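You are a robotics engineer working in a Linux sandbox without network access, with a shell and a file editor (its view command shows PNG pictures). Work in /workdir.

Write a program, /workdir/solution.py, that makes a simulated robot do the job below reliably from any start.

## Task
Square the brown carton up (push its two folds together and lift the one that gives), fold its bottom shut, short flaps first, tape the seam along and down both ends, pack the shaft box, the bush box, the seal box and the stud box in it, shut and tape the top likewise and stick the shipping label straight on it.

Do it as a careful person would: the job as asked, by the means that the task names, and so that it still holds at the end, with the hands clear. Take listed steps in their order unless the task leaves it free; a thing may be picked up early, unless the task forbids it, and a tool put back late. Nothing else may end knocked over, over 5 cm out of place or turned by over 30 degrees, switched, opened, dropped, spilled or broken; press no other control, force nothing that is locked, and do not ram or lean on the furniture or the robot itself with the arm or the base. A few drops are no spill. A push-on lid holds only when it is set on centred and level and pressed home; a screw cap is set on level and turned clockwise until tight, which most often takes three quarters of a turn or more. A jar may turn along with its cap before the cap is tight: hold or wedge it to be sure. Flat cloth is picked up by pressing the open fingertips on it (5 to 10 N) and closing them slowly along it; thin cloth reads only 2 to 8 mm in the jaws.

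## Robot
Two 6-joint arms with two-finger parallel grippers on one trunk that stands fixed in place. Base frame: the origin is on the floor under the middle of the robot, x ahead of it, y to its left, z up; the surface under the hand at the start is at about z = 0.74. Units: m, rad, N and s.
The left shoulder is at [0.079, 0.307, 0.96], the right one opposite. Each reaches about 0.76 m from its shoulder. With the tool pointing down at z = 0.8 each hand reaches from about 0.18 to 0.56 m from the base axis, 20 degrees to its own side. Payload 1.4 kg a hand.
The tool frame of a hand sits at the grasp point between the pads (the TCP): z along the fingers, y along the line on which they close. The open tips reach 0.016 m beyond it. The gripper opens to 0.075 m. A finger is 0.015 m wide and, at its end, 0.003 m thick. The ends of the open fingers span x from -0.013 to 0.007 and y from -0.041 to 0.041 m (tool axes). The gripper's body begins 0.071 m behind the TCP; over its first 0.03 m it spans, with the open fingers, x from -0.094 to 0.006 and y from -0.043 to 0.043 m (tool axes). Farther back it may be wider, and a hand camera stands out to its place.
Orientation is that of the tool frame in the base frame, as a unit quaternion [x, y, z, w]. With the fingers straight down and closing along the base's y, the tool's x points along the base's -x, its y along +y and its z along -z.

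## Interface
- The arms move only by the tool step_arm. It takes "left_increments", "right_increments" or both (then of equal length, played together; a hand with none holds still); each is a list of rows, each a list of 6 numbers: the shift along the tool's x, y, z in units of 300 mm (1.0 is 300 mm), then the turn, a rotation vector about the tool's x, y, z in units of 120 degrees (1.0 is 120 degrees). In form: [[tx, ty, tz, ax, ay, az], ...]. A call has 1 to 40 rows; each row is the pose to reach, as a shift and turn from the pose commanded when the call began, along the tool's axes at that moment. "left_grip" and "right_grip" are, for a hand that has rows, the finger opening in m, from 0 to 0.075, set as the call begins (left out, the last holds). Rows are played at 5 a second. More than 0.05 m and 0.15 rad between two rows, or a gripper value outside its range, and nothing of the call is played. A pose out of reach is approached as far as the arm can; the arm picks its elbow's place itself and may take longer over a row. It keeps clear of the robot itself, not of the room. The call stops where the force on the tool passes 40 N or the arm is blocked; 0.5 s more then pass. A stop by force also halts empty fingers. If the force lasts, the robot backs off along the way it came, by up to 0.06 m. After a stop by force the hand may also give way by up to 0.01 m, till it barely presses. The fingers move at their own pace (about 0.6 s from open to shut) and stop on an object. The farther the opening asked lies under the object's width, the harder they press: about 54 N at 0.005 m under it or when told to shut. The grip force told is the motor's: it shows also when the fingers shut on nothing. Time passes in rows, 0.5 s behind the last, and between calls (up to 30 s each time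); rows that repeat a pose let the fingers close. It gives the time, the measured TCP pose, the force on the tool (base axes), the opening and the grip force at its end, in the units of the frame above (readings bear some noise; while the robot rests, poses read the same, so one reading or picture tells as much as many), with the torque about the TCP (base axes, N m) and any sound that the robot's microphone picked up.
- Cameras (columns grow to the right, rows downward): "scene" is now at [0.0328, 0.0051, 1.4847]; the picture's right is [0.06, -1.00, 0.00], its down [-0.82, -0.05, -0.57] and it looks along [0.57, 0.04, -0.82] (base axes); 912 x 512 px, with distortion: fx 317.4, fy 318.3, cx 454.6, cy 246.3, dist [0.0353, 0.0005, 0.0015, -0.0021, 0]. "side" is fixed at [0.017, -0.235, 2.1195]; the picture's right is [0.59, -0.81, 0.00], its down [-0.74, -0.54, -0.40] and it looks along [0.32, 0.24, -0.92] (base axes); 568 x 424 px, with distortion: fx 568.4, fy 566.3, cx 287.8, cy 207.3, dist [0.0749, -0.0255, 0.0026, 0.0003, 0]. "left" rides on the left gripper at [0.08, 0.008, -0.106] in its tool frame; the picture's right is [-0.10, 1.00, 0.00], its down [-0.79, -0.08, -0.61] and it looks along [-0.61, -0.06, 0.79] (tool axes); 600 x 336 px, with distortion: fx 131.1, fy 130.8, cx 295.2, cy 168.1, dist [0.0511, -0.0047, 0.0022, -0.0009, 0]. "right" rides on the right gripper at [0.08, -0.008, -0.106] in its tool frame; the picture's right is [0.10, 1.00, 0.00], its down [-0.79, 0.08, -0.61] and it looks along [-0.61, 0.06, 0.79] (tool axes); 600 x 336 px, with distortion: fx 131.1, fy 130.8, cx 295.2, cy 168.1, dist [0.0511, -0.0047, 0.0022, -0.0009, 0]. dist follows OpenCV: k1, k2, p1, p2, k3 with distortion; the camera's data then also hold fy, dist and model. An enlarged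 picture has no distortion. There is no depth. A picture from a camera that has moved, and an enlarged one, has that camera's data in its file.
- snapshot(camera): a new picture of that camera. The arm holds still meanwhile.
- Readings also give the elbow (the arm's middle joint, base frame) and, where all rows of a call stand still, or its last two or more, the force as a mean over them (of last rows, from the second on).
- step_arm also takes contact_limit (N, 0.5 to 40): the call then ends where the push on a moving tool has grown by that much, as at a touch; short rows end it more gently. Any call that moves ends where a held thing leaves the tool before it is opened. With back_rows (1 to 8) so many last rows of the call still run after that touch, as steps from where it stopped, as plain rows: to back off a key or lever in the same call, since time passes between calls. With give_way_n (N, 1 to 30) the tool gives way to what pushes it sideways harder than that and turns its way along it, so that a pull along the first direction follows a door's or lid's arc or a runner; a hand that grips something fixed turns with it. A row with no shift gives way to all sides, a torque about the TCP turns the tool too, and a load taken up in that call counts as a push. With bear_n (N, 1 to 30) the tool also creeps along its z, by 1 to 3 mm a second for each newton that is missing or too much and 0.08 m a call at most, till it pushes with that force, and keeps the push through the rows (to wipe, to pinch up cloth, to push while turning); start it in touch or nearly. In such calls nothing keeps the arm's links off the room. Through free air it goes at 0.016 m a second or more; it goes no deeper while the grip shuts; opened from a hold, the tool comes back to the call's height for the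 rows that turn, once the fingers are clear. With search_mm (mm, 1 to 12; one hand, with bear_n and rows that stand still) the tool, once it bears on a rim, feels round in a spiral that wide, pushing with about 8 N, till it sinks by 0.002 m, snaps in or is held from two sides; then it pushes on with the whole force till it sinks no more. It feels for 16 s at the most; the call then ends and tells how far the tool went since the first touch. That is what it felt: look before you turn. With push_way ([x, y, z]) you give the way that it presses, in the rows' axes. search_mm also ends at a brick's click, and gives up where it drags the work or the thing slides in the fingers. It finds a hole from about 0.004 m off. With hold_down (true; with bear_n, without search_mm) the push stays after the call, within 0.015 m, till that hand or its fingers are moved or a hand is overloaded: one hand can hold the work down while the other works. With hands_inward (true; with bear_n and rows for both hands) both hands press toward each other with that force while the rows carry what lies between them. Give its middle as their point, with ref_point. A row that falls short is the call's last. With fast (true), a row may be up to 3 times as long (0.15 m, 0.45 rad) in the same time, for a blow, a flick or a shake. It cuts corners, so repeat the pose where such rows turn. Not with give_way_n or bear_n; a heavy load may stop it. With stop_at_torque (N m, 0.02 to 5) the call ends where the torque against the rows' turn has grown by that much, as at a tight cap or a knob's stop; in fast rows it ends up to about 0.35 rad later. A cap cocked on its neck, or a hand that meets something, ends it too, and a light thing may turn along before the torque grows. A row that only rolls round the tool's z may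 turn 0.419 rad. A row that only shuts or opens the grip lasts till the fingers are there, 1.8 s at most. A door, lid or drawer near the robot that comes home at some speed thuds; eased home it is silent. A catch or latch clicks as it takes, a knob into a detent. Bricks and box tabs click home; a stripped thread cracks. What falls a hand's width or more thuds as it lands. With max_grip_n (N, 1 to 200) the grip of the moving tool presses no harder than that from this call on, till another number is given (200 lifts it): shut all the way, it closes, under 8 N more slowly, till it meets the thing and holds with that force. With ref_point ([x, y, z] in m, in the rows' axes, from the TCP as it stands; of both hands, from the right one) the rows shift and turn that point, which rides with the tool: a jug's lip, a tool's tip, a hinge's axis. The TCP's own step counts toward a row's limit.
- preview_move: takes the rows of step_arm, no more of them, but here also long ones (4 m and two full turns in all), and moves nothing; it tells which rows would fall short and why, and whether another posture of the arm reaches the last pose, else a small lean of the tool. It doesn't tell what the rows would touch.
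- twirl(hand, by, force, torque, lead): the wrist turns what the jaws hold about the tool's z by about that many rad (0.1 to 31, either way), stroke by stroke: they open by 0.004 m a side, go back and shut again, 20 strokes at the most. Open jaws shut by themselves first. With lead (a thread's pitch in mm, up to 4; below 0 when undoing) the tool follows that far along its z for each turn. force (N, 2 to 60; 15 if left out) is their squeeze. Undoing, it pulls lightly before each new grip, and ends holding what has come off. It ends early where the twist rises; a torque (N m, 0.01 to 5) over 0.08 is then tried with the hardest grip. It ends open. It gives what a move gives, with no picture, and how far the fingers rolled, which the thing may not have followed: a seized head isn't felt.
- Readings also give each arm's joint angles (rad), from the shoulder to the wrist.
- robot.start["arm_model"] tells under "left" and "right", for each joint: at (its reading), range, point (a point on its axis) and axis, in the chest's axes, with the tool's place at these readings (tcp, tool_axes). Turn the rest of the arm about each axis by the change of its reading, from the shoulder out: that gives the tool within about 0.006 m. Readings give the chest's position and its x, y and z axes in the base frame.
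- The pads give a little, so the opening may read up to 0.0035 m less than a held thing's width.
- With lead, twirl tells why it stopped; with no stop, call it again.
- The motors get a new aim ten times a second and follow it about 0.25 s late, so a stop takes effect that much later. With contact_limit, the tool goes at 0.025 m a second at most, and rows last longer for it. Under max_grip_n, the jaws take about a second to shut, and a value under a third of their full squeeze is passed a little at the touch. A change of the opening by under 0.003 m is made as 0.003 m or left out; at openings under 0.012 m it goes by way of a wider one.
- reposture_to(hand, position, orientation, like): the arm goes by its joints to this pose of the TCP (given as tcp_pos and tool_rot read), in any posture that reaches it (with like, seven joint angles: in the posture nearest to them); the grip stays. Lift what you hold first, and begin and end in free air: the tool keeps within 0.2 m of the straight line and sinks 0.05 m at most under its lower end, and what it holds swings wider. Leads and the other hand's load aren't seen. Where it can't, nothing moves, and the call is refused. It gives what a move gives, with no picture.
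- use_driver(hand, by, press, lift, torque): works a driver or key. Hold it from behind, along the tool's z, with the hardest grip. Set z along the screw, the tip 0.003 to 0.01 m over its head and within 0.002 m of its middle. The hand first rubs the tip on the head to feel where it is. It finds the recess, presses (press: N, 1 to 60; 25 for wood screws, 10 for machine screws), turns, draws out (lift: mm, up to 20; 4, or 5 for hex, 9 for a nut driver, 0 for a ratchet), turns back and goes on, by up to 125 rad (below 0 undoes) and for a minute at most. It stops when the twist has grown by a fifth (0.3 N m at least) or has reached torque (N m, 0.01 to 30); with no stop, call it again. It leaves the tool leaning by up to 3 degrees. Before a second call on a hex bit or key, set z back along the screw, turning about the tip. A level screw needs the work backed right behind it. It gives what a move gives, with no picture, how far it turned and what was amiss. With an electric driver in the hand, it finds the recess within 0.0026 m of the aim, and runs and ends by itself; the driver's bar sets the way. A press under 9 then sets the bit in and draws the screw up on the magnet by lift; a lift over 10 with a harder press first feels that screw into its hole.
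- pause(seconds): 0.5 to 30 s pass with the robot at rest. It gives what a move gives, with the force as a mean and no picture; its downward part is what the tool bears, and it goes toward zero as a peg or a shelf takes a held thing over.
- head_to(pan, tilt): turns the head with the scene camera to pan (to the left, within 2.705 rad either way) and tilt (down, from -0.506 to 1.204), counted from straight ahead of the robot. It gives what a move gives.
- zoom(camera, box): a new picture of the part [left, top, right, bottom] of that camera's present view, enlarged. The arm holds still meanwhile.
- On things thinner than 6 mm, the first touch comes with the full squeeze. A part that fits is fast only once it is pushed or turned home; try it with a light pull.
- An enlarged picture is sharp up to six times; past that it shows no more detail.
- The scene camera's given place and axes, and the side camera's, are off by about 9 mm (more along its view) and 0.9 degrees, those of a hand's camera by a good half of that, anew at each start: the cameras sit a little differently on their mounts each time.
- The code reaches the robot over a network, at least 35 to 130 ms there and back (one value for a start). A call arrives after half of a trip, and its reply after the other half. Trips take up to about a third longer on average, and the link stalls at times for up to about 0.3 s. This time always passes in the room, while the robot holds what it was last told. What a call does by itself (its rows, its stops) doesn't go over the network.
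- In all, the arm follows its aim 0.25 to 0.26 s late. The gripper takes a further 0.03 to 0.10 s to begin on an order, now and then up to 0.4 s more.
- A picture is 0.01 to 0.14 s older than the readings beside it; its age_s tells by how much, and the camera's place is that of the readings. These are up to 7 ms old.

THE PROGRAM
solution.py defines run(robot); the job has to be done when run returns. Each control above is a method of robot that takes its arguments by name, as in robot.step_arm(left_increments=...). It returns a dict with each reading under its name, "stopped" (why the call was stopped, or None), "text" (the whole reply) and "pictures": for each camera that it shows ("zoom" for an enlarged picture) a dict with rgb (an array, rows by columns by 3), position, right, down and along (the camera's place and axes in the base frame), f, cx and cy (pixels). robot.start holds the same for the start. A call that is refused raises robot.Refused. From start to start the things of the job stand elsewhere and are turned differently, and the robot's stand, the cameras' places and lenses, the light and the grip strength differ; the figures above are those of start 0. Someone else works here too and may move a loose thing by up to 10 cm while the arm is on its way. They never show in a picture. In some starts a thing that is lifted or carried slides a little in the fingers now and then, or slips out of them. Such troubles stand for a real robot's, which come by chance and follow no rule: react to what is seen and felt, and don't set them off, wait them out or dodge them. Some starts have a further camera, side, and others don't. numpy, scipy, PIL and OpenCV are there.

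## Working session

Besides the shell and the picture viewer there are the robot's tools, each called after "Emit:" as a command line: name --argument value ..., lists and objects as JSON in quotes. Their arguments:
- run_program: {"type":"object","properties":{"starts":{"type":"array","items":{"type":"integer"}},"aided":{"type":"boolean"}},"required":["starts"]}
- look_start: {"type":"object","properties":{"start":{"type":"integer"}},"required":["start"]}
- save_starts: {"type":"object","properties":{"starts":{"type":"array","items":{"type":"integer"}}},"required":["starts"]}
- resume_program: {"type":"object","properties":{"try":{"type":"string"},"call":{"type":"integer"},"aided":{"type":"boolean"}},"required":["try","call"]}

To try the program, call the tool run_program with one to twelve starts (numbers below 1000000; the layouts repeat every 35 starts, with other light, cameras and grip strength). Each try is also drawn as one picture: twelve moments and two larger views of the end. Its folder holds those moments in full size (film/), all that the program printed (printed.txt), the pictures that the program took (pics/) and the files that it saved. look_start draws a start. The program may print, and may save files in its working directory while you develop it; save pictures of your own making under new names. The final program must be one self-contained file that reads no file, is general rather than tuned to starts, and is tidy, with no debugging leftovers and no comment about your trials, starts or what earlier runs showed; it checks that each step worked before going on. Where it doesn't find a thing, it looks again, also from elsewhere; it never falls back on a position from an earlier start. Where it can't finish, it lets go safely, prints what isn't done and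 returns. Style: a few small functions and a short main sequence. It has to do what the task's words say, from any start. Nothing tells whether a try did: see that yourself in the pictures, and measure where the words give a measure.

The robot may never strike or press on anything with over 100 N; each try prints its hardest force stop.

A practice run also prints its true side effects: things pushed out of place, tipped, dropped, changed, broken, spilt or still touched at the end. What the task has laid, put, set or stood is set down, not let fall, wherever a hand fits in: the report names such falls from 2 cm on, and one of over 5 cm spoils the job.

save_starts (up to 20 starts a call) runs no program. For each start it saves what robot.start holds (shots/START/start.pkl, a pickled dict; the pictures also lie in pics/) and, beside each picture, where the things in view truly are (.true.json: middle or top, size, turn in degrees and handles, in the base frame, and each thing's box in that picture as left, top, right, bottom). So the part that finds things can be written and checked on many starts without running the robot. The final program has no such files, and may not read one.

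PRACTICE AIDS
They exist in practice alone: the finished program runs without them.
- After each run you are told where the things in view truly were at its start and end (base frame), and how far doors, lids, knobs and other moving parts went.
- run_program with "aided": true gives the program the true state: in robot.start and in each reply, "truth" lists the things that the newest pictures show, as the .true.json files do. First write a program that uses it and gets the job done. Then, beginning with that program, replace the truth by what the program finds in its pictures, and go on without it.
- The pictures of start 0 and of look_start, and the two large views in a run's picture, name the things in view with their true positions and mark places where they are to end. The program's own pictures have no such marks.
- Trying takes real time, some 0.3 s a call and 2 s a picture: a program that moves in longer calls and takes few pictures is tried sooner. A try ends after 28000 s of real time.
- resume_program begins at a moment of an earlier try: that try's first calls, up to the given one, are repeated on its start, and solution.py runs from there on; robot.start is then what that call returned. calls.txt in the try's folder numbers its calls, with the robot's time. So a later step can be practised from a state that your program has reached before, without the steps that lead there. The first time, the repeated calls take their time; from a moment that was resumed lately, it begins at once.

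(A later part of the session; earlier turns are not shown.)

```bash
cd /workdir && sed -n 520,1000p src/e_job.py
```

```text
        bend(rig, on, {hand: (angles[hand] - 5, 88)}, 7, 4.5, brace)
        brace, rig.lead[hand] = (hand, on(hand, 88), 11), np.zeros(6)
        rig.move({hand: pushing(hand, on(hand, 88), -11 * Z)}, 0.012)
    rig.call('pause', seconds=4)
    rig.move({hand: [on(hand, a) for a in (75, 62, 50)] + [on(hand, 35, 0.05)] for hand in HANDS}, 0.02)


def fold_long_flaps(rig, end):
    """Turns the carton to where it is taped, and bends its long flaps until they stay half shut."""
    rig.retire('right')
    for tries in range(4):
        C = find_carton(rig, end + ' open')
        if find_flaps(rig, C, end)['far'] < 15:
            C = swing_to(rig, end, rig.places[end + ' taping'])
        angles = find_flaps(rig, C, end)
        if min(angles['far'], angles['near']) > 40:
            return note(rig, 'carton', C, end + ' ajar')
        if tries < 3:
            bend_long_flaps(rig, C, end, {'left': angles['far'], 'right': angles['near']})
    raise Trouble('the long flaps would not stay down')


# ---------------------------------------------------------------- taping

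def gun_on(C, end, along, up, tilt):
    """The right hand's pose with the roller's middle at this place on the seam's plane."""
    R = turn(X, tilt) @ np.column_stack([-Z, -Y, -X])
    return C @ pose([0, along, CREASE[end] + 0.0035 + up] - R @ ROLLER, R) @ TAPING_GRASP


def press_on(C, end, across, along, R, up=0.0):
    return C @ tip([across, along, CREASE[end] + 0.0035 + up], R)


# The fingertips grip only while they stand within some 40 degrees of square to the card.
FIRST_HOLD = (0, 0.088, aim(-90, 34))
STROKE = ((-0.165, -0.06, -3), (-0.162, 0.035, -3), (0, 0.012, -25), (0.12, 0.012, -48), (0.137, -0.065, -48), (0.15, -0.06, -22))


def side_hold(rig, C, end):
    """How the left hand best holds the carton while the gun goes down its left end, and the room it has then."""
    gun = np.vstack([hand_balls(0.022), balls_of('gun', np.linalg.inv(TAPING_GRASP))])
    right = arm_balls('right', np.array([joints('right', gun_on(C, end, *at)) for at in STROKE[2:]]), gun).reshape(-1, 4)
    holds = [(0.066, along, aim(*angles)) for along in (0, 0.04, 0.08)
             for angles in ((-90, 25, -22), (-90, 15, -28), (-110, 28, -18), (-135, 33, -8), (-160, 34, 0))]
    holds = [hold for hold in holds if rig.rate('left', [press_on(C, end, *hold, up) for up in (0, 0.05)], ('carton', *BOXES)) > 0.01]
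    rooms = [clearance(arm_balls('left', joints('left', press_on(C, end, *hold)), hand_balls(0)), [], right)[0] for hold in holds]
    return max(zip(rooms, holds), key=lambda pair: pair[0], default=(-1, None))


def taping_place(rig, end, station):
    def score(C):
        ignore = ('carton', 'table', 'gun') + tuple(BOXES)
        hold = press_on(C, end, *FIRST_HOLD)
        spare = min(0.025, standing_room(rig, C, 0.1),
                    rig.rate('right', [gun_on(C, end, *at) for at in STROKE], ignore, 0.022, balls_of('gun', np.linalg.inv(TAPING_GRASP))),
                    0.2 * swing_poses(C, C, end)[0], rig.rate('left', [pushing('left', hold, -14 * Z), moved(hold, 0.085 * Z)], ignore, 0.055),
                    *(rig.rate(hand, [long_flap(C, end, hand, SIGN[hand], *at) for at in ((0, 0.035), (35, 0.05), (88,))], ignore) for hand in HANDS))
        return spare if spare < 0 else min(spare, side_hold(rig, C, end)[0] - 0.01) + 0.002 * (1 - gap(C, station)[1])

    return best(spots(np.arange(0.42, 0.55, 0.03), np.arange(-0.03, 0.1, 0.03), (45, 53, 60, 67)), score, -0.005)


def hold_down(rig, C, end, hold, stages, push):
    """Presses on the top with both left fingers, through stages of height and opening."""
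    rig.travel('left', press_on(C, end, *hold, stages[0][0]), stages[0][1])
    for up, opening in stages[1:]:
        rig.track({'left': press_on(C, end, *hold, up)}, cap=12, grip={'left': opening})
    rig.move({'left': pushing('left', press_on(C, end, *hold, 0.003), C[:3, :3] @ push)}, 0.01)
    log('hold', tip_of(rig.at('left'))[2] - C[2, 3] - CREASE[end] - 0.0035, rig.force('left'), flaps(truth(rig)))


class Stroke:
    """The roller's run over the carton; what it touches and what the camera sees tell how far off the readings are."""

    def __init__(self, rig, C, end):
        self.rig, self.C, self.end = rig, C, end
        self.error, self.doubt = np.zeros(3), 0.015 ** 2 * np.eye(3)
        self.sag, self.pull = np.zeros(6), np.zeros(3)

    def seam(self):
        return moved(self.C, (CREASE[self.end] + 0.0035) * Z)

    def place(self):
        """Where the roller's middle is, across, along and above the seam."""
        return put(np.linalg.inv(self.seam()), put(self.rig.at('right') @ np.linalg.inv(TAPING_GRASP), ROLLER) + self.error)

    def learn(self, ways, point):
        """Takes in that the roller's middle lies level with the point in each of these ways."""
        ways = np.atleast_2d(ways)
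        self.doubt += 0.004 ** 2 * np.eye(3)
        gain = self.doubt @ ways.T @ np.linalg.inv(ways @ self.doubt @ ways.T + 0.002 ** 2 * np.eye(len(ways)))
        self.error += gain @ ways @ (point - put(self.seam(), self.place()))
        self.doubt -= gain @ ways @ self.doubt

    def sight(self):
        found = find_roller(self.rig, put(self.seam(), self.place()))
        if found is not None:
            self.learn(*found)

    def roll(self, along, up, tilt, push=(0, 0), tries=1, step=0.01):
        """Runs the roller to this place, pushing along and up with these forces and pulling as the tape asks."""
        free, R = np.r_[0, push] == 0, self.C[:3, :3]
        T = moved(gun_on(self.C, self.end, along, up, tilt), -self.error)
        gun, q = T @ np.linalg.inv(TAPING_GRASP), joints('right', T)
        J = R.T @ jacobian('right', q, put(gun, ROLLER))
        for _ in range(tries):
            self.pull *= free
            lead = J.T @ (self.pull + np.r_[0, push]) / STIFFNESS + lead_for('right', T, 4.5 * Z, put(gun, [0.03, 0, 0.029]))
            self.rig.insist({'right': tool('right', q + lead + self.sag)}, step)
            miss = free * ([0, along, up] - self.place())
            self.pull = np.clip(self.pull + 0.7 * np.linalg.solve(J / STIFFNESS @ J.T, miss), -9, 9)
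            log('roll', (along, up, tilt), push, roller_report(self.rig, self.C, self.end), 'est', (self.place() * 1000).round(), 'pull', self.pull.round(1), self.rig.heard[-12:])
            if np.linalg.norm(miss) < 0.004:
                break
        return T

    def settle(self, *at):
        """Goes to a place in free air and learns how far the arm sags there."""
        T = self.roll(*at, step=0.02)
        self.sag += 0.8 * (joints('right', T) - joints('right', self.rig.at('right')))
        self.pull = np.zeros(3)

    def touch(self, along, up, tilt, push):
        """Bears on the carton and learns where its face is."""
        self.roll(along, up, tilt, push)
        k = 1 if push[0] else 2
        if abs(self.place()[k] - (along, up)[k - 1]) > 0.028:
            raise Trouble('the roller missed the carton')
        self.learn(self.C[:3, k], put(self.seam(), [0, along, up]))
        self.roll(along, self.place()[2] if k == 1 else up, tilt, push)


def tape(rig, end):
    """Lays one strip up the right end, along the seam and down the left end, and cuts it."""
    take_gun(rig, TAPING_GRASP)
    C = find_carton(rig, end + ' ajar')
    hold_down(rig, C, end, FIRST_HOLD, ((0.085, 0.075), (0.048, 0.075), (0.036, 0.062), (0.025, 0.053), (0.014, 0.048), (0.005, 0.042)), [0, -3, -14])
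    C = find_carton(rig, end + ' shut')
    rig.travel('right', gun_on(C, end, -0.15, 0.05, -3), step=0.035)
    stroke, rig.heard, wall = Stroke(rig, C, end), '', 0.1365
    stroke.settle(-0.16, 0.03, -3)
    stroke.sight()
    stroke.roll(-0.163, -0.064, -3, tries=2, step=0.02)
    stroke.touch(-wall, -0.064, -3, (7, 0))
    for up in (-0.035, -0.005):
        stroke.roll(-wall, up, -3, (7, 0))
    stroke.roll(-wall, 0.028, -3, tries=3)
    stroke.sight()
    stroke.roll(-0.109, 0.028, -3, tries=4)
    stroke.touch(-0.109, 0.0125, -3, (0, -7))
    stroke.sight()
    for along, tilt in ((-0.08, -6), (-0.05, -10), (-0.02, -15)):
        stroke.roll(along, 0.0125, tilt, (0, -7))
    rig.shift(left=0.05 * Z)
    hold_down(rig, C, end, side_hold(rig, C, end)[1], ((0.04, 0), (0.01, 0)), [0, 2, -13])
    stroke.C = find_carton(rig, end + ' shut')
    for along, tilt in ((0.02, -28), (0.05, -40), (0.08, -48)):
        stroke.sight()
        stroke.roll(along, 0.0125, tilt, (0, -7))
    stroke.touch(0.09, 0.0125, -48, (0, -7))
    stroke.sight()
    stroke.roll(0.113, 0.0125, -48, (0, -7), tries=2)
    stroke.roll(0.152, 0.018, -48, tries=3)
    stroke.roll(0.15, -0.013, -48, tries=3)
    stroke.touch(wall, -0.013, -48, (-7, 0))
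    for up in (-0.04, -0.064):
        stroke.roll(wall, up, -48, (-7, 0), tries=2)
    stroke.roll(wall, -0.064, -20, (-5, 0))
    stroke.pull = np.zeros(3)
    stroke.roll(0.165, -0.055, -25, step=0.015)
    stroke.roll(0.17, 0.04, -35, step=0.02)
    rig.shift(left=0.05 * Z)
    rig.retire('left')
    log('taped', rig.heard.count('rip'), rig.heard.count('snap'), flaps(truth(rig)), tape_shot(rig, C, end))
    find_carton(rig, end + ' shut')


def slide_shut(rig, end, goal, serves):
    """Slides the taped carton toward the goal until its place serves."""
    for tries in range(4):
        C = find_carton(rig, end + ' shut')
        if serves(C, tries):
            return
        drag(rig, C, goal, CREASE[end] + 0.003, (0.08, -0.08))
    raise Trouble('the carton could not be slid into place')


def upend(rig):
    """Brings the carton, taped at the bottom, back to the station and stands it upright."""
    park_gun(rig)
    goal = rig.places['station']
    slide_shut(rig, 'bottom', goal, lambda C, tries: turn_plan(rig, 2, C, goal)[0] > 0.002 - 0.002 * tries)
    turn_over(rig, 2, 'bottom shut', 'lying')
    turn_over(rig, 3, 'lying', 'top open')


# ---------------------------------------------------------------- the boxes

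def box_grasp(name, azimuth, lean, along=0.0):
    return pose([along, 0, max(0.021, BOXES[name][2] - 0.016)], aim(azimuth, lean))


def work_space(rig):
    """The blocks that the carton will sweep and the balls of the left hand, as far as they come near the table."""
    F, S, A, B, T = (rig.places[name] for name in ('carton', 'squaring', 'station', 'bench', 'bottom taping'))
    blocks = [block(between(F, S, s), [-0.145, -0.3, 0], [0.145, 0.135, 0.2]) for s in (0, 0.5, 1)]
    blocks += [block(between(C, T, s), [-0.115, -0.15, 0], [0.115, 0.15, 0.2]) for s in (0, 0.5, 1) for C in (A, B)]
    blocks += [block(S, [-0.145, 0, 0], [0.145, 0.19, 0.2]), block(A, [-0.16, -0.15, 0], [0.16, 0.15, 0.2]),
               block(B, [0, -0.3, 0], [0.45, 0.17, 0.2])]
    poses = [at_fold(S, 'left', LEFT_FOLD + out * Y, lean) for out in (0, 0.03) for lean in (45, 62)]
    for number, start in ((1, S), (2, A), (3, A)):
        roll = turn_plan(rig, number, start, A, tuple(BOXES))[1].get('left', -60)
        poses += [clamp(C, 'left', p, a + roll, out) for C, p, a in quarter_turn(number, start, A) for out in (0, 0.03)]
    balls = arm_balls('left', np.array([joints('left', T) for T in poses]), hand_balls(0.04)).reshape(-1, 4) + [0, 0, 0, 0.018]
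    return blocks, balls[balls[:, 2] - balls[:, 3] < TABLE + 0.05]


def stands_clear(name, place, space):
    return clearance(balls_of(name, place)[None], *space)[0]


def box_grasps(rig, name, place, leans=(0, 15, -15, 30, 45), along=0.0, least=0.003):
    """Those of the grasps with these leans that the arm can make at this place of the box, the best first."""
    grasps = [pose(R=turn(Z, flip)) @ box_grasp(name, 0, lean, along) for lean in leans for flip in (0, 180)]
    opening = min(0.075, BOXES[name][1] + 0.03)
    rated = [(rig.rate('left', [moved(place @ G, up * Z) for up in (0.005, 0.065)], (name,), opening), G) for G in grasps]
    return [G for spare, G in sorted(rated, key=lambda pair: -min(pair[0], 0.008)) if spare > least]


def packing_grasps(rig, name, place, least=0.003):
    return box_grasps(rig, name, place, PACKING[name][2:3], PACKING[name][3], least)


def is_free(rig, name, place, room):
    balls = balls_of(name, moved(place, 0.005 * Z))
    return on_table(rig, balls) > min(0.02, on_table(rig, balls_of(name, rig.places[name]))) and clearance(balls[None], rig.obstacles((name, 'table')))[0] > room


def carry_box(rig, name, space):
    """Takes a box to the nearest free place outside the space, if possible lying so that it can be packed from there."""
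    B = rig.places[name]
    grasps = box_grasps(rig, name, B)
    places = spots(np.arange(0.2, 0.66, 0.025), np.arange(0.25, 0.74, 0.025), (0, -30, 30, -60, -90)) if grasps else []
    places = sorted((T for T in places if stands_clear(name, T, space) > 0.004), key=lambda T: gap(T, B)[0])
    for ready in (True, False):
        for place in places:
            if is_free(rig, name, place, 0.022) and (not ready or packing_grasps(rig, name, place, 0.007)):
                for G in grasps:
                    P = place @ pose(R=turn(Z, 180 * (G[0, 0] > 0)))
                    if rig.rate('left', [moved(P @ G, up * Z) for up in (0.005, 0.065)], (name,), 0.075) > 0.004:
                        if pick(rig, 'left', name, G, BOXES[name][1], 15):
                            set_down(rig, 'left', name, G, P)
                        return True
    return False


def slide_box(rig, name, place, T):
    """Slides a box to the place with the fingertips, whose pose is T, on its top."""
    end = place @ np.linalg.inv(rig.places[name]) @ T
    rig.travel('left', moved(T, 0.025 * Z), 0)
    rig.track({'left': moved(T, 0.012 * Z)}, cap=3, tries=2)
    rig.lead['left'] = np.zeros(6)
    rig.move({'left': [T, pushing('left', T, -6 * Z)]}, 0.01)
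    log('slide', (tip_of(end) - tip_of(T)), tip_of(T), T[:3, 2])
    for share in (0.2, 0.45, 0.7, 1, 1):
        rig.track({'left': rig.level('left', between(T, end, share))}, cap=5, step=0.012, push={'left': 2 * unit(tip_of(end) - tip_of(T)) - 6 * Z})
    rig.shift(left=0.05 * Z)


def pull_box(rig, name, space):
    """Slides a box that the jaws cannot take to where they can, or else out of the space."""
    B = rig.places[name]
    away = unit((B[:3, 3] - shoulder('left')) * [1, 1, 0])
    azimuth = np.degrees(np.arctan2(away[1], away[0]))
    near = (0.013 - np.array(BOXES[name]) / 2) * np.clip(2 * away @ B[:3, :3], -1, 1)
    touches = [tip(put(B, share * near + BOXES[name][2] * Z) + 0.005 * away * (roll == 0), aim(azimuth + skew, lean, roll=roll))
               for share in (0, 0.5, 1) for roll in (0, 90, -90) for skew in (0, -25, 25) for lean in (15, 25, 31, 37, 0, -12)]
    T = best(touches, lambda T: min(0.008, rig.rate('left', [moved(T, up * Z) for up in (0.005, 0.025)], (name,))), -1)
    places = [moved(B, -distance * turn(Z, way) @ away) for distance in (0.04, 0.07, 0.1, 0.14) for way in (0, -25, 25, -50, 50, -75, 75, -100, 100, -140, 140, 180)]
    places = [P for P in places if rig.rate('left', moved(T, 0.01 * Z), (name,)) > -0.004 and all(is_free(rig, name, between(B, P, s), 0.012 * s - 0.004) for s in (0.3, 0.6, 1))
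              and rig.rate('left', moved(P @ np.linalg.inv(B) @ T, 0.01 * Z), (name,)) > 0.004]
    for serves in (lambda P: stands_clear(name, P, space) > 0.01 and packing_grasps(rig, name, P, 0.008),
                   lambda P: box_grasps(rig, name, P, least=0.008) and not box_grasps(rig, name, B),
                   lambda P: stands_clear(name, P, space) > 0.015 > stands_clear(name, B, space)):
        place = next(filter(serves, places), None)
        if place is not None:
            slide_box(rig, name, place, T)
            return True
    return False


def shift_box(rig, name, space):
    """Moves a box out of the space and within reach, or else a neighbour that hinders this."""
    if carry_box(rig, name, space) or pull_box(rig, name, space):
        return
    B = rig.places[name]
    around = space[0] + [block(flat(*B[:2, 3], 0), [-0.19, -0.1, 0], [0.1, 0.1, 0.1])], space[1]
    neighbours = [other for other in BOXES if other != name and other in rig.blocks and stands_clear(other, rig.places[other], (around[0][-1:], None)) < 0]
    if not any(way(rig, other, around) for way in (carry_box, pull_box) for other in neighbours):
        raise Trouble(f'the {name} cannot be moved')


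def clear_boxes(rig, zone, space):
    """Moves the boxes that stand in the zone to outside the space."""
    for _ in range(9):
        in_the_way = [name for name in BOXES if stands_clear(name, find_box(rig, name), zone) < -0.004]
        if not in_the_way:
            return
        shift_box(rig, min(in_the_way, key=lambda name: (not box_grasps(rig, name, rig.places[name]), -BOXES[name][2])), space)
    raise Trouble('the boxes could not be moved out of the way')


def place_flat(rig):
    """Slides the flat carton to where it can be squared, and moves the boxes out of the way."""
    goal = rig.places['squaring'] @ pose(-RUN_UP)
    least = min(0.004, rate_squaring(rig, rig.places['squaring'], rig.places['station']) - 0.001)
    for tries in range(4):
        C, space = find_carton(rig, 'flat'), work_space(rig)
        if gap(C, goal)[0] < 0.025 + 0.005 * tries and rate_squaring(rig, C @ pose(RUN_UP), rig.places['station']) > least - 0.003 * tries ** 2:
            clear_boxes(rig, space, space)
            return find_carton(rig, 'flat')
        clear_boxes(rig, (space[0][:3], None), space)
        drag(rig, C, goal, 0.01, (0.04, -0.2))
        rig.retire('right')
    raise Trouble('the flat carton could not be slid into place')


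# For each box: its place across and along the carton, the hand's lean and where along the box it grips.
PACKING = {'shaft box': (0.035, -0.062, 32, -0.004), 'bush box': (-0.036, -0.074, 32, -0.012),
           'seal box': (0.035, 0.022, -8, 0.006), 'stud box': (-0.036, 0.012, -5, 0.014)}


def take_box(rig, name):
    for _ in range(6):
        grasps = packing_grasps(rig, name, find_box(rig, name))
        if not grasps:
            shift_box(rig, name, ([block(rig.places['carton'], [-0.11, -0.3, 0], [0.11, 0.16, 0.2])], None))
        elif pick(rig, 'left', name, grasps[0], BOXES[name][1], 15):
            return
    raise Trouble(f'the {name} could not be taken')


def inside(C, name, x, y, z, side, pitch=0):
    """The left hand that holds a box at this place in the carton, tilted across and along it."""
    return C @ pose([x, y, z], turn(Y, -side) @ turn(X, -pitch) @ turn(Z, -90)) @ box_grasp(name, 0, *PACKING[name][2:])


def pack(rig, name):
    """Lowers the box into the carton, tilted as far as the arm's reach asks for."""
    across, along, lean, _ = PACKING[name]
    rig.retire('right')
    C = on_bench(rig, 'top')
    take_box(rig, name)
    above, pitch = (along + 0.01, 0) if lean > 0 else (along - 0.01, 20)

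    def tilted(x, y, z, pitch=0):
        return best([inside(C, name, x, y, z, side, pitch) for side in (0, 8, 15, 22)], lambda T: min(0.2, margin('left', T)), -0.1)

    way = [tilted(0, above, 0.215, pitch), tilted(0, above, 0.14, pitch / 2), tilted(across / 3, above, 0.075), tilted(across, above, 0.045)]
    rig.travel('left', way[0], step=0.03)
    rig.track({'left': way + [tilted(across, along, 0.018)]}, cap=6)
    rig.move({'left': moved(rig.told['left'], -0.013 * Z)}, 0.006)
    release(rig, 'left', name, C @ flat(across, along, -90, 0.007), 0.012)
    del rig.blocks[name]
    rig.insist({'left': [tilted(across, along, 0.05)] + way[2::-1]}, 0.025)
    find_packed(rig, C, name)


# ---------------------------------------------------------------- the label

def label_grasp(pitch, skew, roll, along=-0.042, up=0.0):
    """The jaws above and below the label's free end, in the label's frame."""
    return tip([along, 0, up], turn(Y, pitch) @ turn(Z, skew) @ aim(0, 90, roll=roll))


def under_label(pitch, skew, roll):
    """The open jaws with the lower fingertip under the label's free end."""
    p = np.radians(pitch)
    return label_grasp(pitch, skew, roll, -0.042 + 0.02 * np.sin(p), 0.02 * np.cos(p) - 0.015 * np.tan(p) - 0.006)


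def label_places(C):
    return [C @ flat(side * 0.045, 0, way, CREASE['top'] + 0.0035) for side in (-1, 1) for way in (90, -90)]


def label_plan(rig, places):
    """Cost, pitch, skew and roll for taking the label, and its place, the pitch and the left hand's aim for sticking it."""
    plans = [(999,)]
    for skew in range(-45, 46, 15):
        for roll in (90, -90):
            def reaches(pitch):
                T = rig.places['label'] @ under_label(pitch, skew, roll)
                return rig.rate('right', [T, backed(T, 0.035), moved(T, 0.06 * Z)], ('feeder',), 0.04) > 0.005

            pitch = next(filter(reaches, range(10, 56, 5)), None)
            for P in places if pitch else ():
                for slope in (30, 40):
                    T = P @ label_grasp(slope, skew, roll, up=0.008)
                    if rig.rate('right', [T, moved(T, 0.07 * Z), moved(T, -0.04 * P[:3, 0])], ('carton',), 0.01) > 0.008:
                        right = arm_balls('right', joints('right', T), hand_balls(0))[0]
                        for R in (aim(azimuth, lean) for azimuth in (-40, -70, -10) for lean in (25, 45)):
                            presses = [tip(put(P, [x, 0, 0.02]), R) for x in (0.045, 0.01, -0.045)]
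                            balls = arm_balls('left', np.array([joints('left', press) for press in presses[:2]]), hand_balls(0))
                            if rig.rate('left', presses, ('carton',)) > 0.008 and clearance(balls, [], right).min() > 0.015:
                                plans.append((max(pitch, 20) + 0.2 * abs(skew) + 0.3 * slope, pitch, skew, roll, P, slope, R))
                                break
    plans.sort(key=lambda plan: plan[0])
    return next(plan for plan in plans if len(plan) == 1 or rig.allows('right', backed(rig.places['label'] @ under_label(*plan[1:4]), 0.04)))


def take_label(rig, pitch, skew, roll):
    F = find_label(rig)
    T = F @ under_label(pitch, skew, roll)
    feeder = rig.blocks['feeder']
    rig.blocks['feeder'] = [block(F, [-0.03, -0.06, -0.075], [0.085, 0.06, 0])]
    rig.travel('right', backed(T, 0.04), 0.04)
    rig.track({'right': [backed(T, 0.03), T]}, cap=3, step=0.008)
    p = np.radians(pitch)
    T = moved(rig.told['right'], 0.015 * np.tan(p) * Z)
    rig.move({'right': T}, 0.008)
    rig.move({'right': moved(T, -0.02 * np.sin(p) * F[:3, 0])}, 0.005, grip={'right': 0}, wait=5, max_grip_n=30)
    rig.move({'right': moved(rig.told['right'], 0.1 * Z)}, 0.012)
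    rig.blocks['feeder'] = feeder


def press_label(rig, P, R, places):
    """Presses the label on with the left fingertip, spot by spot; the fingertip stays on the last."""
    rows = []
    for x in places:
        T = tip(put(P, [x, 0, 0]), R)
        rows += [moved(T, 0.015 * Z), T, pushing('left', T, -6 * Z), pushing('left', T, -6.1 * Z), T, moved(T, 0.015 * Z)]
    rig.move({'left': rows[:-2]}, 0.012)


def stick_label(rig, places=None):
    cost, pitch, skew, roll, P, slope, R = label_plan(rig, places or label_places(find_carton(rig, 'top shut')))
    log('label plan', cost, pitch, skew, roll, P[:3, 3], yaw_of(P), slope)
    take_label(rig, pitch, skew, roll)
    aimed = P
    rig.load['right'] = np.array([[0, 0, 0.04, 0.035]])
    rig.travel('right', P @ label_grasp(slope, skew, roll, up=0.09), step=0.025)
    rig.load['right'] = NOTHING
    for _ in range(4):
        rig.track({'right': [aimed @ label_grasp(slope, skew, roll, up=up) for up in (0.05, 0.012)]}, cap=3, step=0.01)
        lies = find_held_label(rig, P)
        log('label lies', lies[:2, 3] - P[:2, 3], wrap(yaw_of(lies) - yaw_of(P)))
        if gap(lies, P)[0] < 0.005 and gap(lies, P)[1] < 0.025:
            break
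        aimed = P @ np.linalg.inv(lies) @ aimed
        rig.move({'right': moved(rig.told['right'], 0.04 * Z)})
    rig.travel('left', tip(put(P, [0.045, 0, 0.03]), R), 0)
    press_label(rig, lies, R, (0.045, 0.025, 0.008))
    rig.grip('right', 0.012)
    rig.move({'right': [moved(rig.told['right'], 0.004 * Z - 0.04 * P[:3, 0]), moved(rig.told['right'], 0.05 * Z - 0.06 * P[:3, 0])]}, 0.008)
    rig.retire('right')
    rig.shift(left=0.015 * Z)
    press_label(rig, lies, R, (-0.012, -0.03, -0.047))
    rig.shift(left=0.05 * Z)
    rig.retire('left')
    lies = find_held_label(rig, P)
    log('label ends', lies[:2, 3] - P[:2, 3], wrap(yaw_of(lies) - yaw_of(P)))


STEPS = (
    ('looking over the table', survey),
    ('readying the tape gun', ready_gun),
    ('clearing the table', lambda rig: (choose_places(rig), place_flat(rig))),
    ('squaring the carton', square_up),
    ('turning it bottom up', lambda rig: turn_over(rig, 1, 'lying', 'bottom open')),
    ('folding the short bottom flaps', lambda rig: fold_short_flaps(rig, 'bottom')),
    ('folding the long bottom flaps', lambda rig: fold_long_flaps(rig, 'bottom')),
    ('taping the bottom', lambda rig: tape(rig, 'bottom')),
    ('turning it upright', upend),
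    *((f'packing the {name}', lambda rig, name=name: pack(rig, name)) for name in BOXES),
    ('folding the short top flaps', lambda rig: fold_short_flaps(rig, 'top')),
    ('folding the long top flaps', lambda rig: fold_long_flaps(rig, 'top')),
    ('taping the top', lambda rig: tape(rig, 'top')),
    ('putting the tape gun back', return_gun),
    ('sticking the label on', stick_label),
)
```

```bash
cd /workdir && cat src/a_kin.py src/b_rig.py src/c_things.py src/d_see.py
```

```text
"""Squares a flat carton, tapes its bottom, packs four boxes, tapes its top and labels it."""
import re

import cv2
import numpy as np
from scipy import ndimage
from scipy.optimize import least_squares
from scipy.spatial.transform import Rotation

# ---------------------------------------------------------------- geometry

X, Y, Z = np.eye(3)
TABLE = 0.74
HANDS = ('left', 'right')
SIGN = {'left': 1, 'right': -1}


class Trouble(Exception):
    """A step did not work."""


def unit(v):
    return np.asarray(v, float) / np.linalg.norm(v)


def turn(axis, degrees):
    return Rotation.from_rotvec(np.radians(degrees) * unit(axis)).as_matrix()


def pose(p=(0, 0, 0), R=np.eye(3)):
    T = np.eye(4)
    T[:3, :3], T[:3, 3] = R, p
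    return T


def flat(x, y, yaw, z=TABLE):
    return pose([x, y, z], turn(Z, yaw))


def yaw_of(T):
    return np.degrees(np.arctan2(T[1, 0], T[0, 0]))


def wrap(degrees, period=360):
    return (degrees + period / 2) % period - period / 2


def put(T, points):
    return np.asarray(points, float) @ T[:3, :3].T + T[:3, 3]


def moved(T, shift):
    return pose(T[:3, 3] + shift, T[:3, :3])


def backed(T, distance):
    return moved(T, -distance * T[:3, 2])


def axes(z, x):
    z = unit(z)
    x = unit(x - np.dot(x, z) * z)
    return np.column_stack([x, np.cross(z, x), z])


def aim(azimuth, lean=0, side=0, roll=0):
    """Tool pointing down, then leant toward the azimuth, with the camera on the other side, and toward its left."""
    return turn(Z, azimuth) @ turn(X, side) @ turn(Y, -lean) @ axes(-Z, -X) @ turn(Z, roll)


def tip(p, R):
    """Tool pose with the fingertips at p."""
    return pose(np.asarray(p, float) - 0.016 * R[:, 2], R)


def tip_of(T):
    return put(T, 0.016 * Z)


def gap(A, B):
    return np.linalg.norm(A[:3, 3] - B[:3, 3]), Rotation.from_matrix(A[:3, :3].T @ B[:3, :3]).magnitude()


def between(A, B, s):
    step = Rotation.from_matrix(A[:3, :3].T @ B[:3, :3]).as_rotvec()
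    return pose(A[:3, 3] + s * (B[:3, 3] - A[:3, 3]), A[:3, :3] @ Rotation.from_rotvec(s * step).as_matrix())


# ---------------------------------------------------------------- the arms

LOW = np.array([-1.9, -1.536, 0.44, -1.536, -1.536, -2.059])
HIGH = np.array([1.9, 2.059, 3.054, 1.536, 1.536, 2.059])
STIFFNESS = np.array([80., 80, 80, 10, 10, 10])
UPPER, FORE, CRANK, WRIST, PALM = 0.264, 0.2522, 0.2402, 0.0739, np.array([0.044, 0, 0.1664])


def shoulder(hand):
    return np.array([0.06, 0.3 * SIGN[hand], 0.96])


def joints(hand, T):
    """Joint angles for a tool pose; out of reach, those of the stretched arm."""
    p = put(T, -PALM) - shoulder(hand)
    yaw = np.arctan2(p[1], p[0])
    x, _, z = (turn(Z, -np.degrees(yaw)) @ T[:3, :3]).T
    pitch = (np.arctan2(z[0], z[2]) + 0.5) % (2 * np.pi) - 0.5
    r, h = np.hypot(p[0], p[1]) - 0.02 - WRIST * np.sin(pitch), p[2] - WRIST * np.cos(pitch)
    c = np.clip((r * r + h * h - UPPER ** 2 - FORE ** 2) / (2 * UPPER * FORE), -1, 1)
    lift = np.arctan2(r, h) - np.arctan2(FORE * np.sqrt(1 - c * c), UPPER + FORE * c)
    elbow = np.arccos(c) + CRANK
    x0 = np.array([np.cos(pitch), 0, -np.sin(pitch)])
    roll = np.arctan2(np.cross(x0, x) @ z, x0 @ x)
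    return np.array([yaw, lift, elbow, pitch - lift - elbow, np.arcsin(np.clip(z[1], -1, 1)), roll])


def margin(hand, poses):
    """Least distance of the joints from their limits over these poses."""
    q = np.array([joints(hand, T) for T in np.reshape(poses, (-1, 4, 4))])
    return min((q - LOW).min(), (HIGH - q).min())


def chain(hand, q):
    """Shoulder, elbow, both wrist points and the wrist's motor, and the tool pose, for rows of joint angles."""
    yaw, lift, elbow, pitch, swing, roll = np.atleast_2d(q).T
    out = np.column_stack([np.cos(yaw), np.sin(yaw), 0 * yaw])
    points = [shoulder(hand) + 0.02 * out]
    for length, a in ((UPPER, lift), (FORE, lift + elbow - CRANK), (WRIST, lift + elbow + pitch),
                      (0.056, lift + elbow + pitch - np.pi / 2)):
        points.append(points[-1] + length * (np.sin(a)[:, None] * out + np.cos(a)[:, None] * Z))
    R = (Rotation.from_euler('ZYX', np.column_stack([yaw, lift + elbow + pitch, -swing]))
         * Rotation.from_rotvec(roll[:, None] * Z)).as_matrix()
    T = np.tile(np.eye(4), (len(yaw), 1, 1))
    T[:, :3, :3], T[:, :3, 3] = R, points[3] + R @ PALM
    return np.stack(points, 1), T


def tool(hand, q):
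    return chain(hand, q)[1][0]


def within(hand, T):
    """The pose T or, where a joint would pass its limit, the nearest one that has the fingertips in the same place."""
    def miss(q):
        S = tool(hand, q)
        return np.r_[30 * (tip_of(S) - tip_of(T)), Rotation.from_matrix(S[:3, :3].T @ T[:3, :3]).as_rotvec()]

    if margin(hand, T) > 0.015:
        return T
    return tool(hand, least_squares(miss, np.clip(joints(hand, T), LOW + 0.03, HIGH - 0.03), bounds=(LOW + 0.02, HIGH - 0.02), max_nfev=20).x)


def jacobian(hand, q, point):
    T = chain(hand, np.vstack([q, q + 1e-5 * np.eye(6)]))[1]
    places = (T @ np.linalg.inv(T[0]) @ np.r_[point, 1])[:, :3]
    return (places[1:] - places[0]).T / 1e-5


def lead_for(hand, T, force, point=None):
    """How far the commands of the soft joints must lead for the hand to push with this force."""
    return jacobian(hand, joints(hand, T), tip_of(T) if point is None else point).T @ force / STIFFNESS


def force_of(hand, T, lead, point=None):
    weight = np.array([1, 1, 1, 3, 3, 3.])
    J = jacobian(hand, joints(hand, T), tip_of(T) if point is None else point)
    return np.linalg.lstsq(J.T * weight[:, None], STIFFNESS * lead * weight, rcond=None)[0]


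def leading(hand, T, lead):
    """The command that is ahead of T by this lead, but not so far that the arm counts as blocked."""
    q = joints(hand, T)
    return tool(hand, np.clip(q + lead * min(1, 0.115 / (gap(tool(hand, q + lead), T)[0] + 1e-9)), LOW + 0.02, HIGH - 0.02))


def pushing(hand, T, force):
    """The command under which the hand stands at T and pushes with this force."""
    T = within(hand, T)
    return leading(hand, T, lead_for(hand, T, force))


# ---------------------------------------------------------------- keeping clear

def rod(a, b, radius, count):
    """Balls (x, y, z, radius) in a row."""
    return np.c_[np.linspace(a, b, count), np.full(count, radius)]


def hand_balls(opening):
    balls = [rod([x, -0.027, -0.084], [x, 0.027, -0.084], 0.017, 3) for x in (-0.01, -0.044, -0.078)]
    balls += [rod([-0.044, 0, -0.12], [-0.044, 0, -0.15], 0.032, 2), rod([0.01, 0, -0.128], [0.06, 0, -0.125], 0.009, 4),
              rod([0.09, 0, -0.123], [0.09, 0, -0.123], 0.02, 1)]
    for side in (1, -1):
        near, far = side * (opening / 2 + 0.002), side * (opening / 2 + 0.011)
        balls += [rod([0, near, 0.011], [-0.002, far, -0.06], 0.005, 6),
                  rod([-0.004, near, 0.011], [-0.079, far, -0.063], 0.005, 7)]
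    return np.vstack(balls)


def arm_balls(hand, q, riding):
    """Balls of the arm and of all that rides with its tool, for rows of joint angles."""
    points, T = chain(hand, q)
    parts = []
    for link, radius, shares in ((0, 0.045, (0.4, 0.6, 0.8, 1)), (1, 0.04, (0.15, 0.3, 0.45, 0.6, 0.75, 0.9)), (2, 0.038, (0, 0.5, 1)),
                                 (3, 0.033, (1,))):
        for s in shares:
            parts.append(np.c_[points[:, link] + s * (points[:, link + 1] - points[:, link]), np.full(len(T), radius)])
    carried = np.einsum('nij,bj->nbi', T[:, :3, :3], riding[:, :3]) + T[:, None, :3, 3]
    radii = np.broadcast_to(riding[:, 3:], carried.shape[:2] + (1,))
    return np.concatenate([np.stack(parts, 1), np.concatenate([carried, radii], 2)], 1)


def block(T, low, high):
    """An obstacle that spans from low to high in the frame T."""
    return T @ pose(np.add(low, high) / 2), np.subtract(high, low) / 2


def clearance(balls, blocks, others=None):
    """Least free distance of each row of balls."""
    least = np.full(len(balls), 1.0)
    for T, half in blocks:
        d = np.abs((balls[..., :3] - T[:3, 3]) @ T[:3, :3]) - half
        d = np.linalg.norm(np.maximum(d, 0), axis=-1) + np.minimum(d.max(-1), 0) - balls[..., 3]
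        least = np.minimum(least, d.min(1))
    if others is not None:
        a, b = balls[..., :3], others[:, :3]
        d = np.sqrt(np.abs((a * a).sum(-1)[..., None] + (b * b).sum(-1) - 2 * a @ b.T))
        least = np.minimum(least, (d - balls[..., 3:] - others[:, 3]).min((1, 2)))
    return least


BODY = [block(pose(), [-0.07, -0.41, 0.8], [0.16, 0.41, 0.89]), block(pose(), [-0.07, -0.04, 0.8], [0.01, 0.04, 1.5])]
LEVER = np.array([0.45, 0.45, 0.35, 0.25, 0.2, 0.12])


def route(start, goal, clear):
    """Joint angles to pass from start to goal; clear tells the free distance for rows of them."""
    ends = np.array([start, goal])
    at_ends, room = clear(ends) - 0.002, 0.03

    def length(a, b):
        return np.linalg.norm((a - b) * LEVER, axis=-1)

    def free(a, b):
        q = np.linspace(a, b, int(length(a, b) / 0.012) + 2)
        return (clear(q) >= np.minimum(room, (at_ends + 0.1 * length(q[:, None], ends)).min(1))).all()

    if free(start, goal):
        return [goal]
    chance = np.random.default_rng(0)
    trees = [[[start]], [[goal]]]
    for n in range(4000):
        room = 0.03 - 0.006 * (n // 900)
        mine, other = trees[n % 2], trees[1 - n % 2]
        spread = chance.choice([0.03, 0.07, 0.15])
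        q = np.clip(chance.choice(ends + np.outer([1, -1], goal - start) * chance.random() ** 2 / 2)
                    + chance.normal(0, spread, 6) / LEVER / 1.5, LOW + 0.08, HIGH - 0.08)
        branch = min(mine, key=lambda b: length(b[-1], q))
        if not free(branch[-1], q):
            continue
        mine.append(branch + [q])
        facing = min(other, key=lambda b: length(b[-1], q))
        if free(q, facing[-1]):
            return shortened((mine[-1] + facing[::-1])[::1 - 2 * (n % 2)], free)[1:]
    log('no way', start, goal, at_ends)
    raise Trouble('the arm found no free way')


def shortened(path, free):
    for _ in range(3):
        path = [path[0]] + [q for a, b in zip(path, path[1:]) for q in np.linspace(a, b, 4)[1:]]
        kept, i = [path[0]], 0
        while i < len(path) - 1:
            i = next((k for k in range(len(path) - 1, i + 1, -1) if free(path[i], path[k])), i + 1)
            kept.append(path[i])
        path = kept[::-1]
    return path[::-1]


# ---------------------------------------------------------------- moving

NOTHING = np.zeros((0, 4))


def increments(steps):
    return np.c_[steps[:, :3, 3] / 0.3, Rotation.from_matrix(steps[:, :3, :3]).as_rotvec() / np.radians(120)].tolist()


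class Rig:
    """The robot, with what it was last told and what is known of the room."""

    def __init__(self, robot):
        self.robot, self.now = robot, dict(robot.start)
        self.told = {hand: self.at(hand) for hand in HANDS}
        self.lead = {hand: np.zeros(6) for hand in HANDS}
        self.load = {hand: NOTHING for hand in HANDS}
        self.blocks, self.places, self.heard = {}, {}, ''
        self.mount, self.adrift = np.eye(4), set(HANDS)

    def call(self, name, **arguments):
        reply = getattr(self.robot, name)(**arguments)
        self.now.update(reply)
        self.heard += str(reply.get('heard') or '')
        return reply

    def at(self, hand):
        return pose(self.now[hand + '_tcp_pos'], Rotation.from_quat(self.now[hand + '_tool_rot']).as_matrix())

    def opening(self, hand):
        return self.now[hand + '_opening']

    def force(self, hand, point=None):
        """The hand's push, reckoned from how far it lags behind its command."""
        return force_of(hand, self.at(hand), joints(hand, self.told[hand]) - joints(hand, self.at(hand)), point)

    def play(self, rows, grip=None, **options):
        """Runs the hands through their rows of poses; False if they were stopped."""
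        count = max(map(len, rows.values()))
        for first in range(0, count, 40):
            arguments = dict(options)
            for hand, poses in rows.items():
                poses = (poses + poses[-1:] * count)[first:min(count, first + 40)]
                arguments[hand + '_increments'] = increments(np.linalg.inv(self.told[hand]) @ np.array(poses))
                if first == 0 and hand in (grip or {}):
                    arguments[hand + '_grip'] = float(grip[hand])
                self.told[hand] = poses[-1]
            reply = self.call('step_arm', **arguments)
            if reply['stopped'] or any('out of reach' in key for key in reply):
                self.told.update({hand: self.at(hand) for hand in rows})
                self.adrift = set(HANDS)
                row = re.search(r'row (\d+)', reply['stopped'] or '')
                self.rest = {hand: (poses + poses[-1:] * count)[first + int(row[1]) - 1 if row else count - 1:count] for hand, poses in rows.items()}
                return False
        return True

    def insist(self, goals, step):
        """A move that goes on where a stop has cut it short, as card that slips along the fingers does."""
        return self.move(goals, step) or any(self.move(self.rest, 1.5 * step) for _ in range(3))

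    def move(self, goals, step=0.025, grip=None, wait=0, **options):
        """Straight moves through the poses that goals gives for each hand, the hands in step."""
        goals = {hand: [self.told[hand]] + [within(hand, T) for T in np.reshape(poses, (-1, 4, 4))] for hand, poses in goals.items()}
        rows = {hand: [] for hand in goals}
        for legs in zip(*(zip(poses, poses[1:]) for poses in goals.values())):
            count = int(max(max(d / step, a / min(0.12, 6 * step)) for d, a in (gap(*leg) for leg in legs))) + 1
            for hand, leg in zip(goals, legs):
                rows[hand] += [between(*leg, (i + 1) / count) for i in range(count)]
        return self.play({hand: poses + poses[-1:] * wait for hand, poses in rows.items()}, grip, **options)

    def shift(self, step=0.02, **shifts):
        """Moves hands from where they truly are, which ends any push."""
        for hand in shifts:
            self.lead[hand] = np.zeros(6)
        self.move({hand: [self.at(hand), moved(self.at(hand), shift)] for hand, shift in shifts.items()}, step)

    def grip(self, hand, opening, force=200):
        self.play({hand: [self.told[hand]] * (3 if force == 200 else 7)}, {hand: opening}, max_grip_n=force)
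        return self.opening(hand)

    def level(self, hand, T):
        """The pose T at the height of what the hand bears on."""
        return moved(T, np.clip(tip_of(self.at(hand))[2] - tip_of(T)[2], -0.02, 0.02) * Z)

    def track(self, goals, cap=8, tries=1, step=0.02, grip=None, push=None):
        """Goes through the poses with the commands leading by the push and by the arms' lag, up to cap newtons more."""
        for poses in zip(*(np.reshape(poses, (-1, 4, 4)) for poses in goals.values())):
            aims = {hand: within(hand, T) for hand, T in zip(goals, poses)}
            for _ in range(tries):
                self.move({hand: leading(hand, T, self.lead[hand] + lead_for(hand, T, (push or {}).get(hand, 0 * Z))) for hand, T in aims.items()}, step, grip)
                for hand, T in aims.items():
                    lead = self.lead[hand] + joints(hand, T) - joints(hand, self.at(hand))
                    self.lead[hand] = lead * min(1, cap / (np.linalg.norm(force_of(hand, T, lead)) + 1e-9))
                if max(gap(self.at(hand), T)[0] for hand, T in aims.items()) < 0.003:
                    break

    def riding(self, hand, opening=None):
        return np.vstack([hand_balls(self.opening(hand) if opening is None else opening), self.load[hand]])

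    def obstacles(self, ignore=()):
        return BODY + [b for name, blocks in self.blocks.items() if name not in ignore for b in blocks]

    def rate(self, hand, poses, ignore=(), opening=0.0, load=NOTHING):
        """Least room to spare over these poses, in m; a tenth of a radian in a joint counts as 0.01."""
        q = np.array([joints(hand, T) for T in np.reshape(poses, (-1, 4, 4))])
        spare = 0.1 * min((q - LOW).min(), (HIGH - q).min())
        if spare < -0.012:
            return spare
        riding = np.vstack([hand_balls(opening), load])
        return min(spare, clearance(arm_balls(hand, q, riding), self.obstacles(ignore)).min())

    def anchor(self, hand):
        """Tells the hand where it is, since its command is not known exactly after a stop."""
        T = self.at(hand)
        try:
            self.call('reposture_to', hand=hand, position=T[:3, 3].tolist(), orientation=Rotation.from_matrix(T[:3, :3]).as_quat().tolist(),
                      like=list(self.now[hand + '_joint angles']))
        except self.robot.Refused as refusal:
            log('refused', refusal)
            return
        self.told[hand] = T
        self.adrift.discard(hand)

    def allows(self, hand, T):
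        """Whether the robot itself lets the hand come to this pose from ahead and above."""
        steps = np.linalg.inv(self.told[hand]) @ np.array([moved(T, [0.1, 0, 0.1]), moved(T, [0.04, 0, 0.04]), T])
        return "robot's body" not in self.robot.preview_move(**{hand + '_increments': increments(steps)})['text']

    def travel(self, hand, goal, opening=None, step=0.04):
        """Goes round everything to the goal."""
        if gap(within(hand, goal), goal)[1] > 0.35:
            raise Trouble('a place is out of reach')
        goal, other = within(hand, goal), HANDS[hand == 'left']
        others = arm_balls(other, joints(other, self.at(other)), self.riding(other))[0]
        riding, self.lead[hand] = np.vstack([self.riding(hand), self.riding(hand, opening)]), np.zeros(6)
        for extra in (0, 0.02, 0.04):
            if hand in self.adrift:
                self.anchor(hand)
            blocks = self.obstacles() + [(T, half + extra) for T, half in BODY]
            q, rows = joints(hand, self.told[hand]), []
            for via in route(q, joints(hand, goal), lambda q: clearance(arm_balls(hand, q, riding), blocks, others)):
                probe = chain(hand, np.linspace(q, via, 21))[1]
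                count = int(20 * max(max(d / step, a / 0.13) for d, a in map(gap, probe, probe[1:]))) + 1
                rows += list(chain(hand, np.linspace(q, via, count + 1)[1:])[1]) + [probe[-1]]
                q = via
            if self.play({hand: rows}, None if opening is None else {hand: opening}) or gap(self.at(hand), goal)[0] < 0.015:
                return
        raise Trouble('an arm was stopped on its way')

    def retire(self, *hands):
        """Takes the hands out of the camera's way."""
        for hand in hands or HANDS:
            T = pose([0.2, 0.63 * SIGN[hand], 1.0], aim(55 * SIGN[hand], 8))
            if gap(self.at(hand), T)[0] > 0.03:
                self.travel(hand, T)


def best(options, score, least=0.002, what='room'):
    """The option with the highest score."""
    top, choice = max(((score(option), option) for option in options), key=lambda pair: pair[0], default=(-1, None))
    if top < least:
        raise Trouble(f'there is no {what}')
    return choice


# ---------------------------------------------------------------- the things

# The carton's frame lies on the table under the middle of its walls, x across it and y along its seam.
LENGTH, WIDTH, DEPTH, FLAP = 0.122, 0.087, 0.0505, 0.086   # half sizes of the walls, and a flap's length
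CREASE = {'bottom': FLAP + 2 * DEPTH, 'top': 2 * DEPTH + 0.002}   # height of the long creases with that end up
BOXES = {'shaft box': (0.096, 0.052, 0.05), 'bush box': (0.072, 0.046, 0.034),
         'seal box': (0.056, 0.05, 0.026), 'stud box': (0.084, 0.032, 0.028)}
SHAPES = {name: [([-a / 2, -b / 2, 0], [a / 2, b / 2, c])] for name, (a, b, c) in BOXES.items()}
SHAPES.update({
    'gun': [([-0.154, -0.03, 0.01], [-0.02, -0.004, 0.048]), ([-0.02, -0.05, 0], [0.096, 0.063, 0.058]),
            ([0.09, -0.064, 0], [0.154, -0.015, 0.058])],
    'feeder': [([-0.085, -0.062, 0], [0.062, 0.062, 0.077])],
    'flat': [([-0.137, -0.292, 0], [0.137, 0.122, 0.014])],
    'lying': [([-0.137, -0.125, 0], [0.137, 0.125, 0.178])]})
for end, height in CREASE.items():
    walls = ([-0.09, -0.125, 0], [0.09, 0.125, height + 0.003])
    SHAPES[end + ' shut'] = [walls]
    SHAPES[end + ' ajar'] = [(walls[0], [0.09, 0.125, height + 0.06])]
    SHAPES[end + ' open'] = [([-0.09, -0.125, 0], [0.09, 0.125, height + FLAP])]

# The gun's frame lies under its middle as it rests on its side, x from the handle toward the roller.
ROLLER, HANDLE = np.array([0.141, -0.05, 0.029]), np.array([-0.05, -0.0168, 0.025])
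GUN_BALLS = np.vstack([rod([-0.14, -0.0168, 0.029], [-0.03, -0.0168, 0.029], 0.018, 6),
                       rod([0.141, -0.05, 0.013], [0.141, -0.05, 0.045], 0.0125, 3),
                       rod([0.08, -0.03, 0.013], [0.125, -0.04, 0.013], 0.012, 3)]
                      + [rod([0.04 + 0.033 * np.cos(a), 0.0075 + 0.033 * np.sin(a), 0.024],
                             [0.04 + 0.033 * np.cos(a), 0.0075 + 0.033 * np.sin(a), 0.035], 0.024, 2)
                         for a in np.arange(8) * np.pi / 4])


def balls_of(name, T=np.eye(4)):
    """Balls that fill the gun or a box, whose frame is T."""
    if name == 'gun':
        balls = GUN_BALLS
    else:
        a, b, c = BOXES[name]
        balls = np.vstack([rod([0.012 - a / 2, y, z], [a / 2 - 0.012, y, z], 0.013, 4)
                           for y in (0.012 - b / 2, b / 2 - 0.012) for z in (0.013, c - 0.012)])
    return np.c_[put(T, balls[:, :3]), balls[:, 3]]


def note(rig, name, T, shape=None):
    """Keeps where a thing is, for the arms to go round it."""
    rig.places[name] = T
    rig.blocks[name] = [block(T, *corners) for corners in SHAPES[shape or name]]
    return T


# ---------------------------------------------------------------- seeing

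class View:
    """A picture with its camera."""

    def __init__(self, picture, error=np.eye(4)):
        self.rgb = np.asarray(picture['rgb'])
        self.eye = pose(picture['position'], np.column_stack([picture[k] for k in ('right', 'down', 'along')])) @ error
        self.focus = np.array([picture['f'], picture.get('fy', picture['f'])])
        self.middle = np.array([picture['cx'], picture['cy']])
        self.lens = np.array(picture.get('dist', np.zeros(5)), float)

    def pixels(self, points):
        d = (np.asarray(points, float) - self.eye[:3, 3]) @ self.eye[:3, :3]
        x, y = d[..., 0] / d[..., 2], d[..., 1] / d[..., 2]
        k1, k2, p1, p2, k3 = self.lens
        r = x * x + y * y
        s = 1 + r * (k1 + r * (k2 + r * k3))
        bent = np.stack([x * s + 2 * p1 * x * y + p2 * (r + 2 * x * x), y * s + p1 * (r + 2 * y * y) + 2 * p2 * x * y], -1)
        return self.middle + self.focus * bent

    def plan(self, z, step=0.002, corner=(0.1, -0.85), size=(0.95, 1.7)):
        """The picture laid on a level plane, and where each of its pixels lies."""
        xs, ys = (np.arange(c, c + s, step) for c, s in zip(corner, size))
        points = np.stack([*np.meshgrid(xs, ys, indexing='ij'), np.full((len(xs), len(ys)), z)], -1)
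        uv = self.pixels(points).astype(np.float32)
        return cv2.remap(self.rgb, uv[..., 0], uv[..., 1], cv2.INTER_LINEAR), points[..., :2]


def look(rig, point=None, radius=None):
    """A new head picture, enlarged round the point if one is given."""
    if point is None:
        rig.wide = rig.call('snapshot', camera='scene')['pictures']['scene']
        return View(rig.wide, rig.mount)
    wide = View(rig.wide, rig.mount)
    height, width = wide.rgb.shape[:2]
    half = min(height / 2, wide.focus[1] * radius / np.linalg.norm(point - wide.eye[:3, 3])) * np.array([width / height, 1])
    middle = np.clip(wide.pixels(point), half, [width, height] - half)
    box = [int(round(v)) for v in (*(middle - half), *(middle + half))]
    return View(rig.call('zoom', camera='scene', box=box)['pictures']['zoom'], rig.mount)


def colours(rgb):
    """Hue in degrees, saturation and brightness."""
    return np.moveaxis(cv2.cvtColor(cv2.GaussianBlur(rgb, (0, 0), 0.8).astype(np.float32) / 255, cv2.COLOR_RGB2HSV), -1, 0)


def patches(mask, least=1):
    """The connected parts of a mask, the largest first."""
    labels, _ = ndimage.label(mask)
    sizes = np.bincount(labels.ravel())
    return [labels == i for i in np.argsort(-sizes) if i and sizes[i] >= least]


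def find_table(rig, view):
    """The table's edges and the leaflet that stands on it."""
    rgb, places = view.plan(TABLE, 0.004)
    hue, saturation, value = colours(rgb)
    wood = ndimage.binary_opening((abs(hue - 40) < 22) & (saturation > 0.25), iterations=2)
    top = places[patches(wood)[0]]
    near = np.percentile(top[:, 0], 0.3) + 0.012
    right, left = np.percentile(top[top[:, 0] < near + 0.4, 1], [0.2, 99.8])
    rig.table = block(pose(), [near, right, -2], [near + 0.7, left, 0])
    rig.blocks['table'] = [block(pose(), [near - 0.02, right, 0.6], [1.2, left, TABLE])]
    pale = (saturation < 0.5 * np.median(saturation[wood])) & (value > np.median(value[wood])) & (places[..., 0] > near + 0.35)
    sheet = places[patches(ndimage.binary_opening(ndimage.binary_closing(pale, iterations=2), iterations=2))[0]]
    foot = np.percentile(sheet[:, 0], 1)
    right, left = np.percentile(sheet[sheet[:, 0] < foot + 0.06, 1], [1, 99])
    rig.blocks['leaflet'] = [block(pose([foot - 0.005, 0, TABLE], turn(Y, 12)), [0, right - 0.01, 0], [0.12, left + 0.01, 0.29])]
    log('table', near, rig.table[0][1, 3] + rig.table[1][1] * np.array([-1, 1]), 'leaflet', foot, right, left)
```

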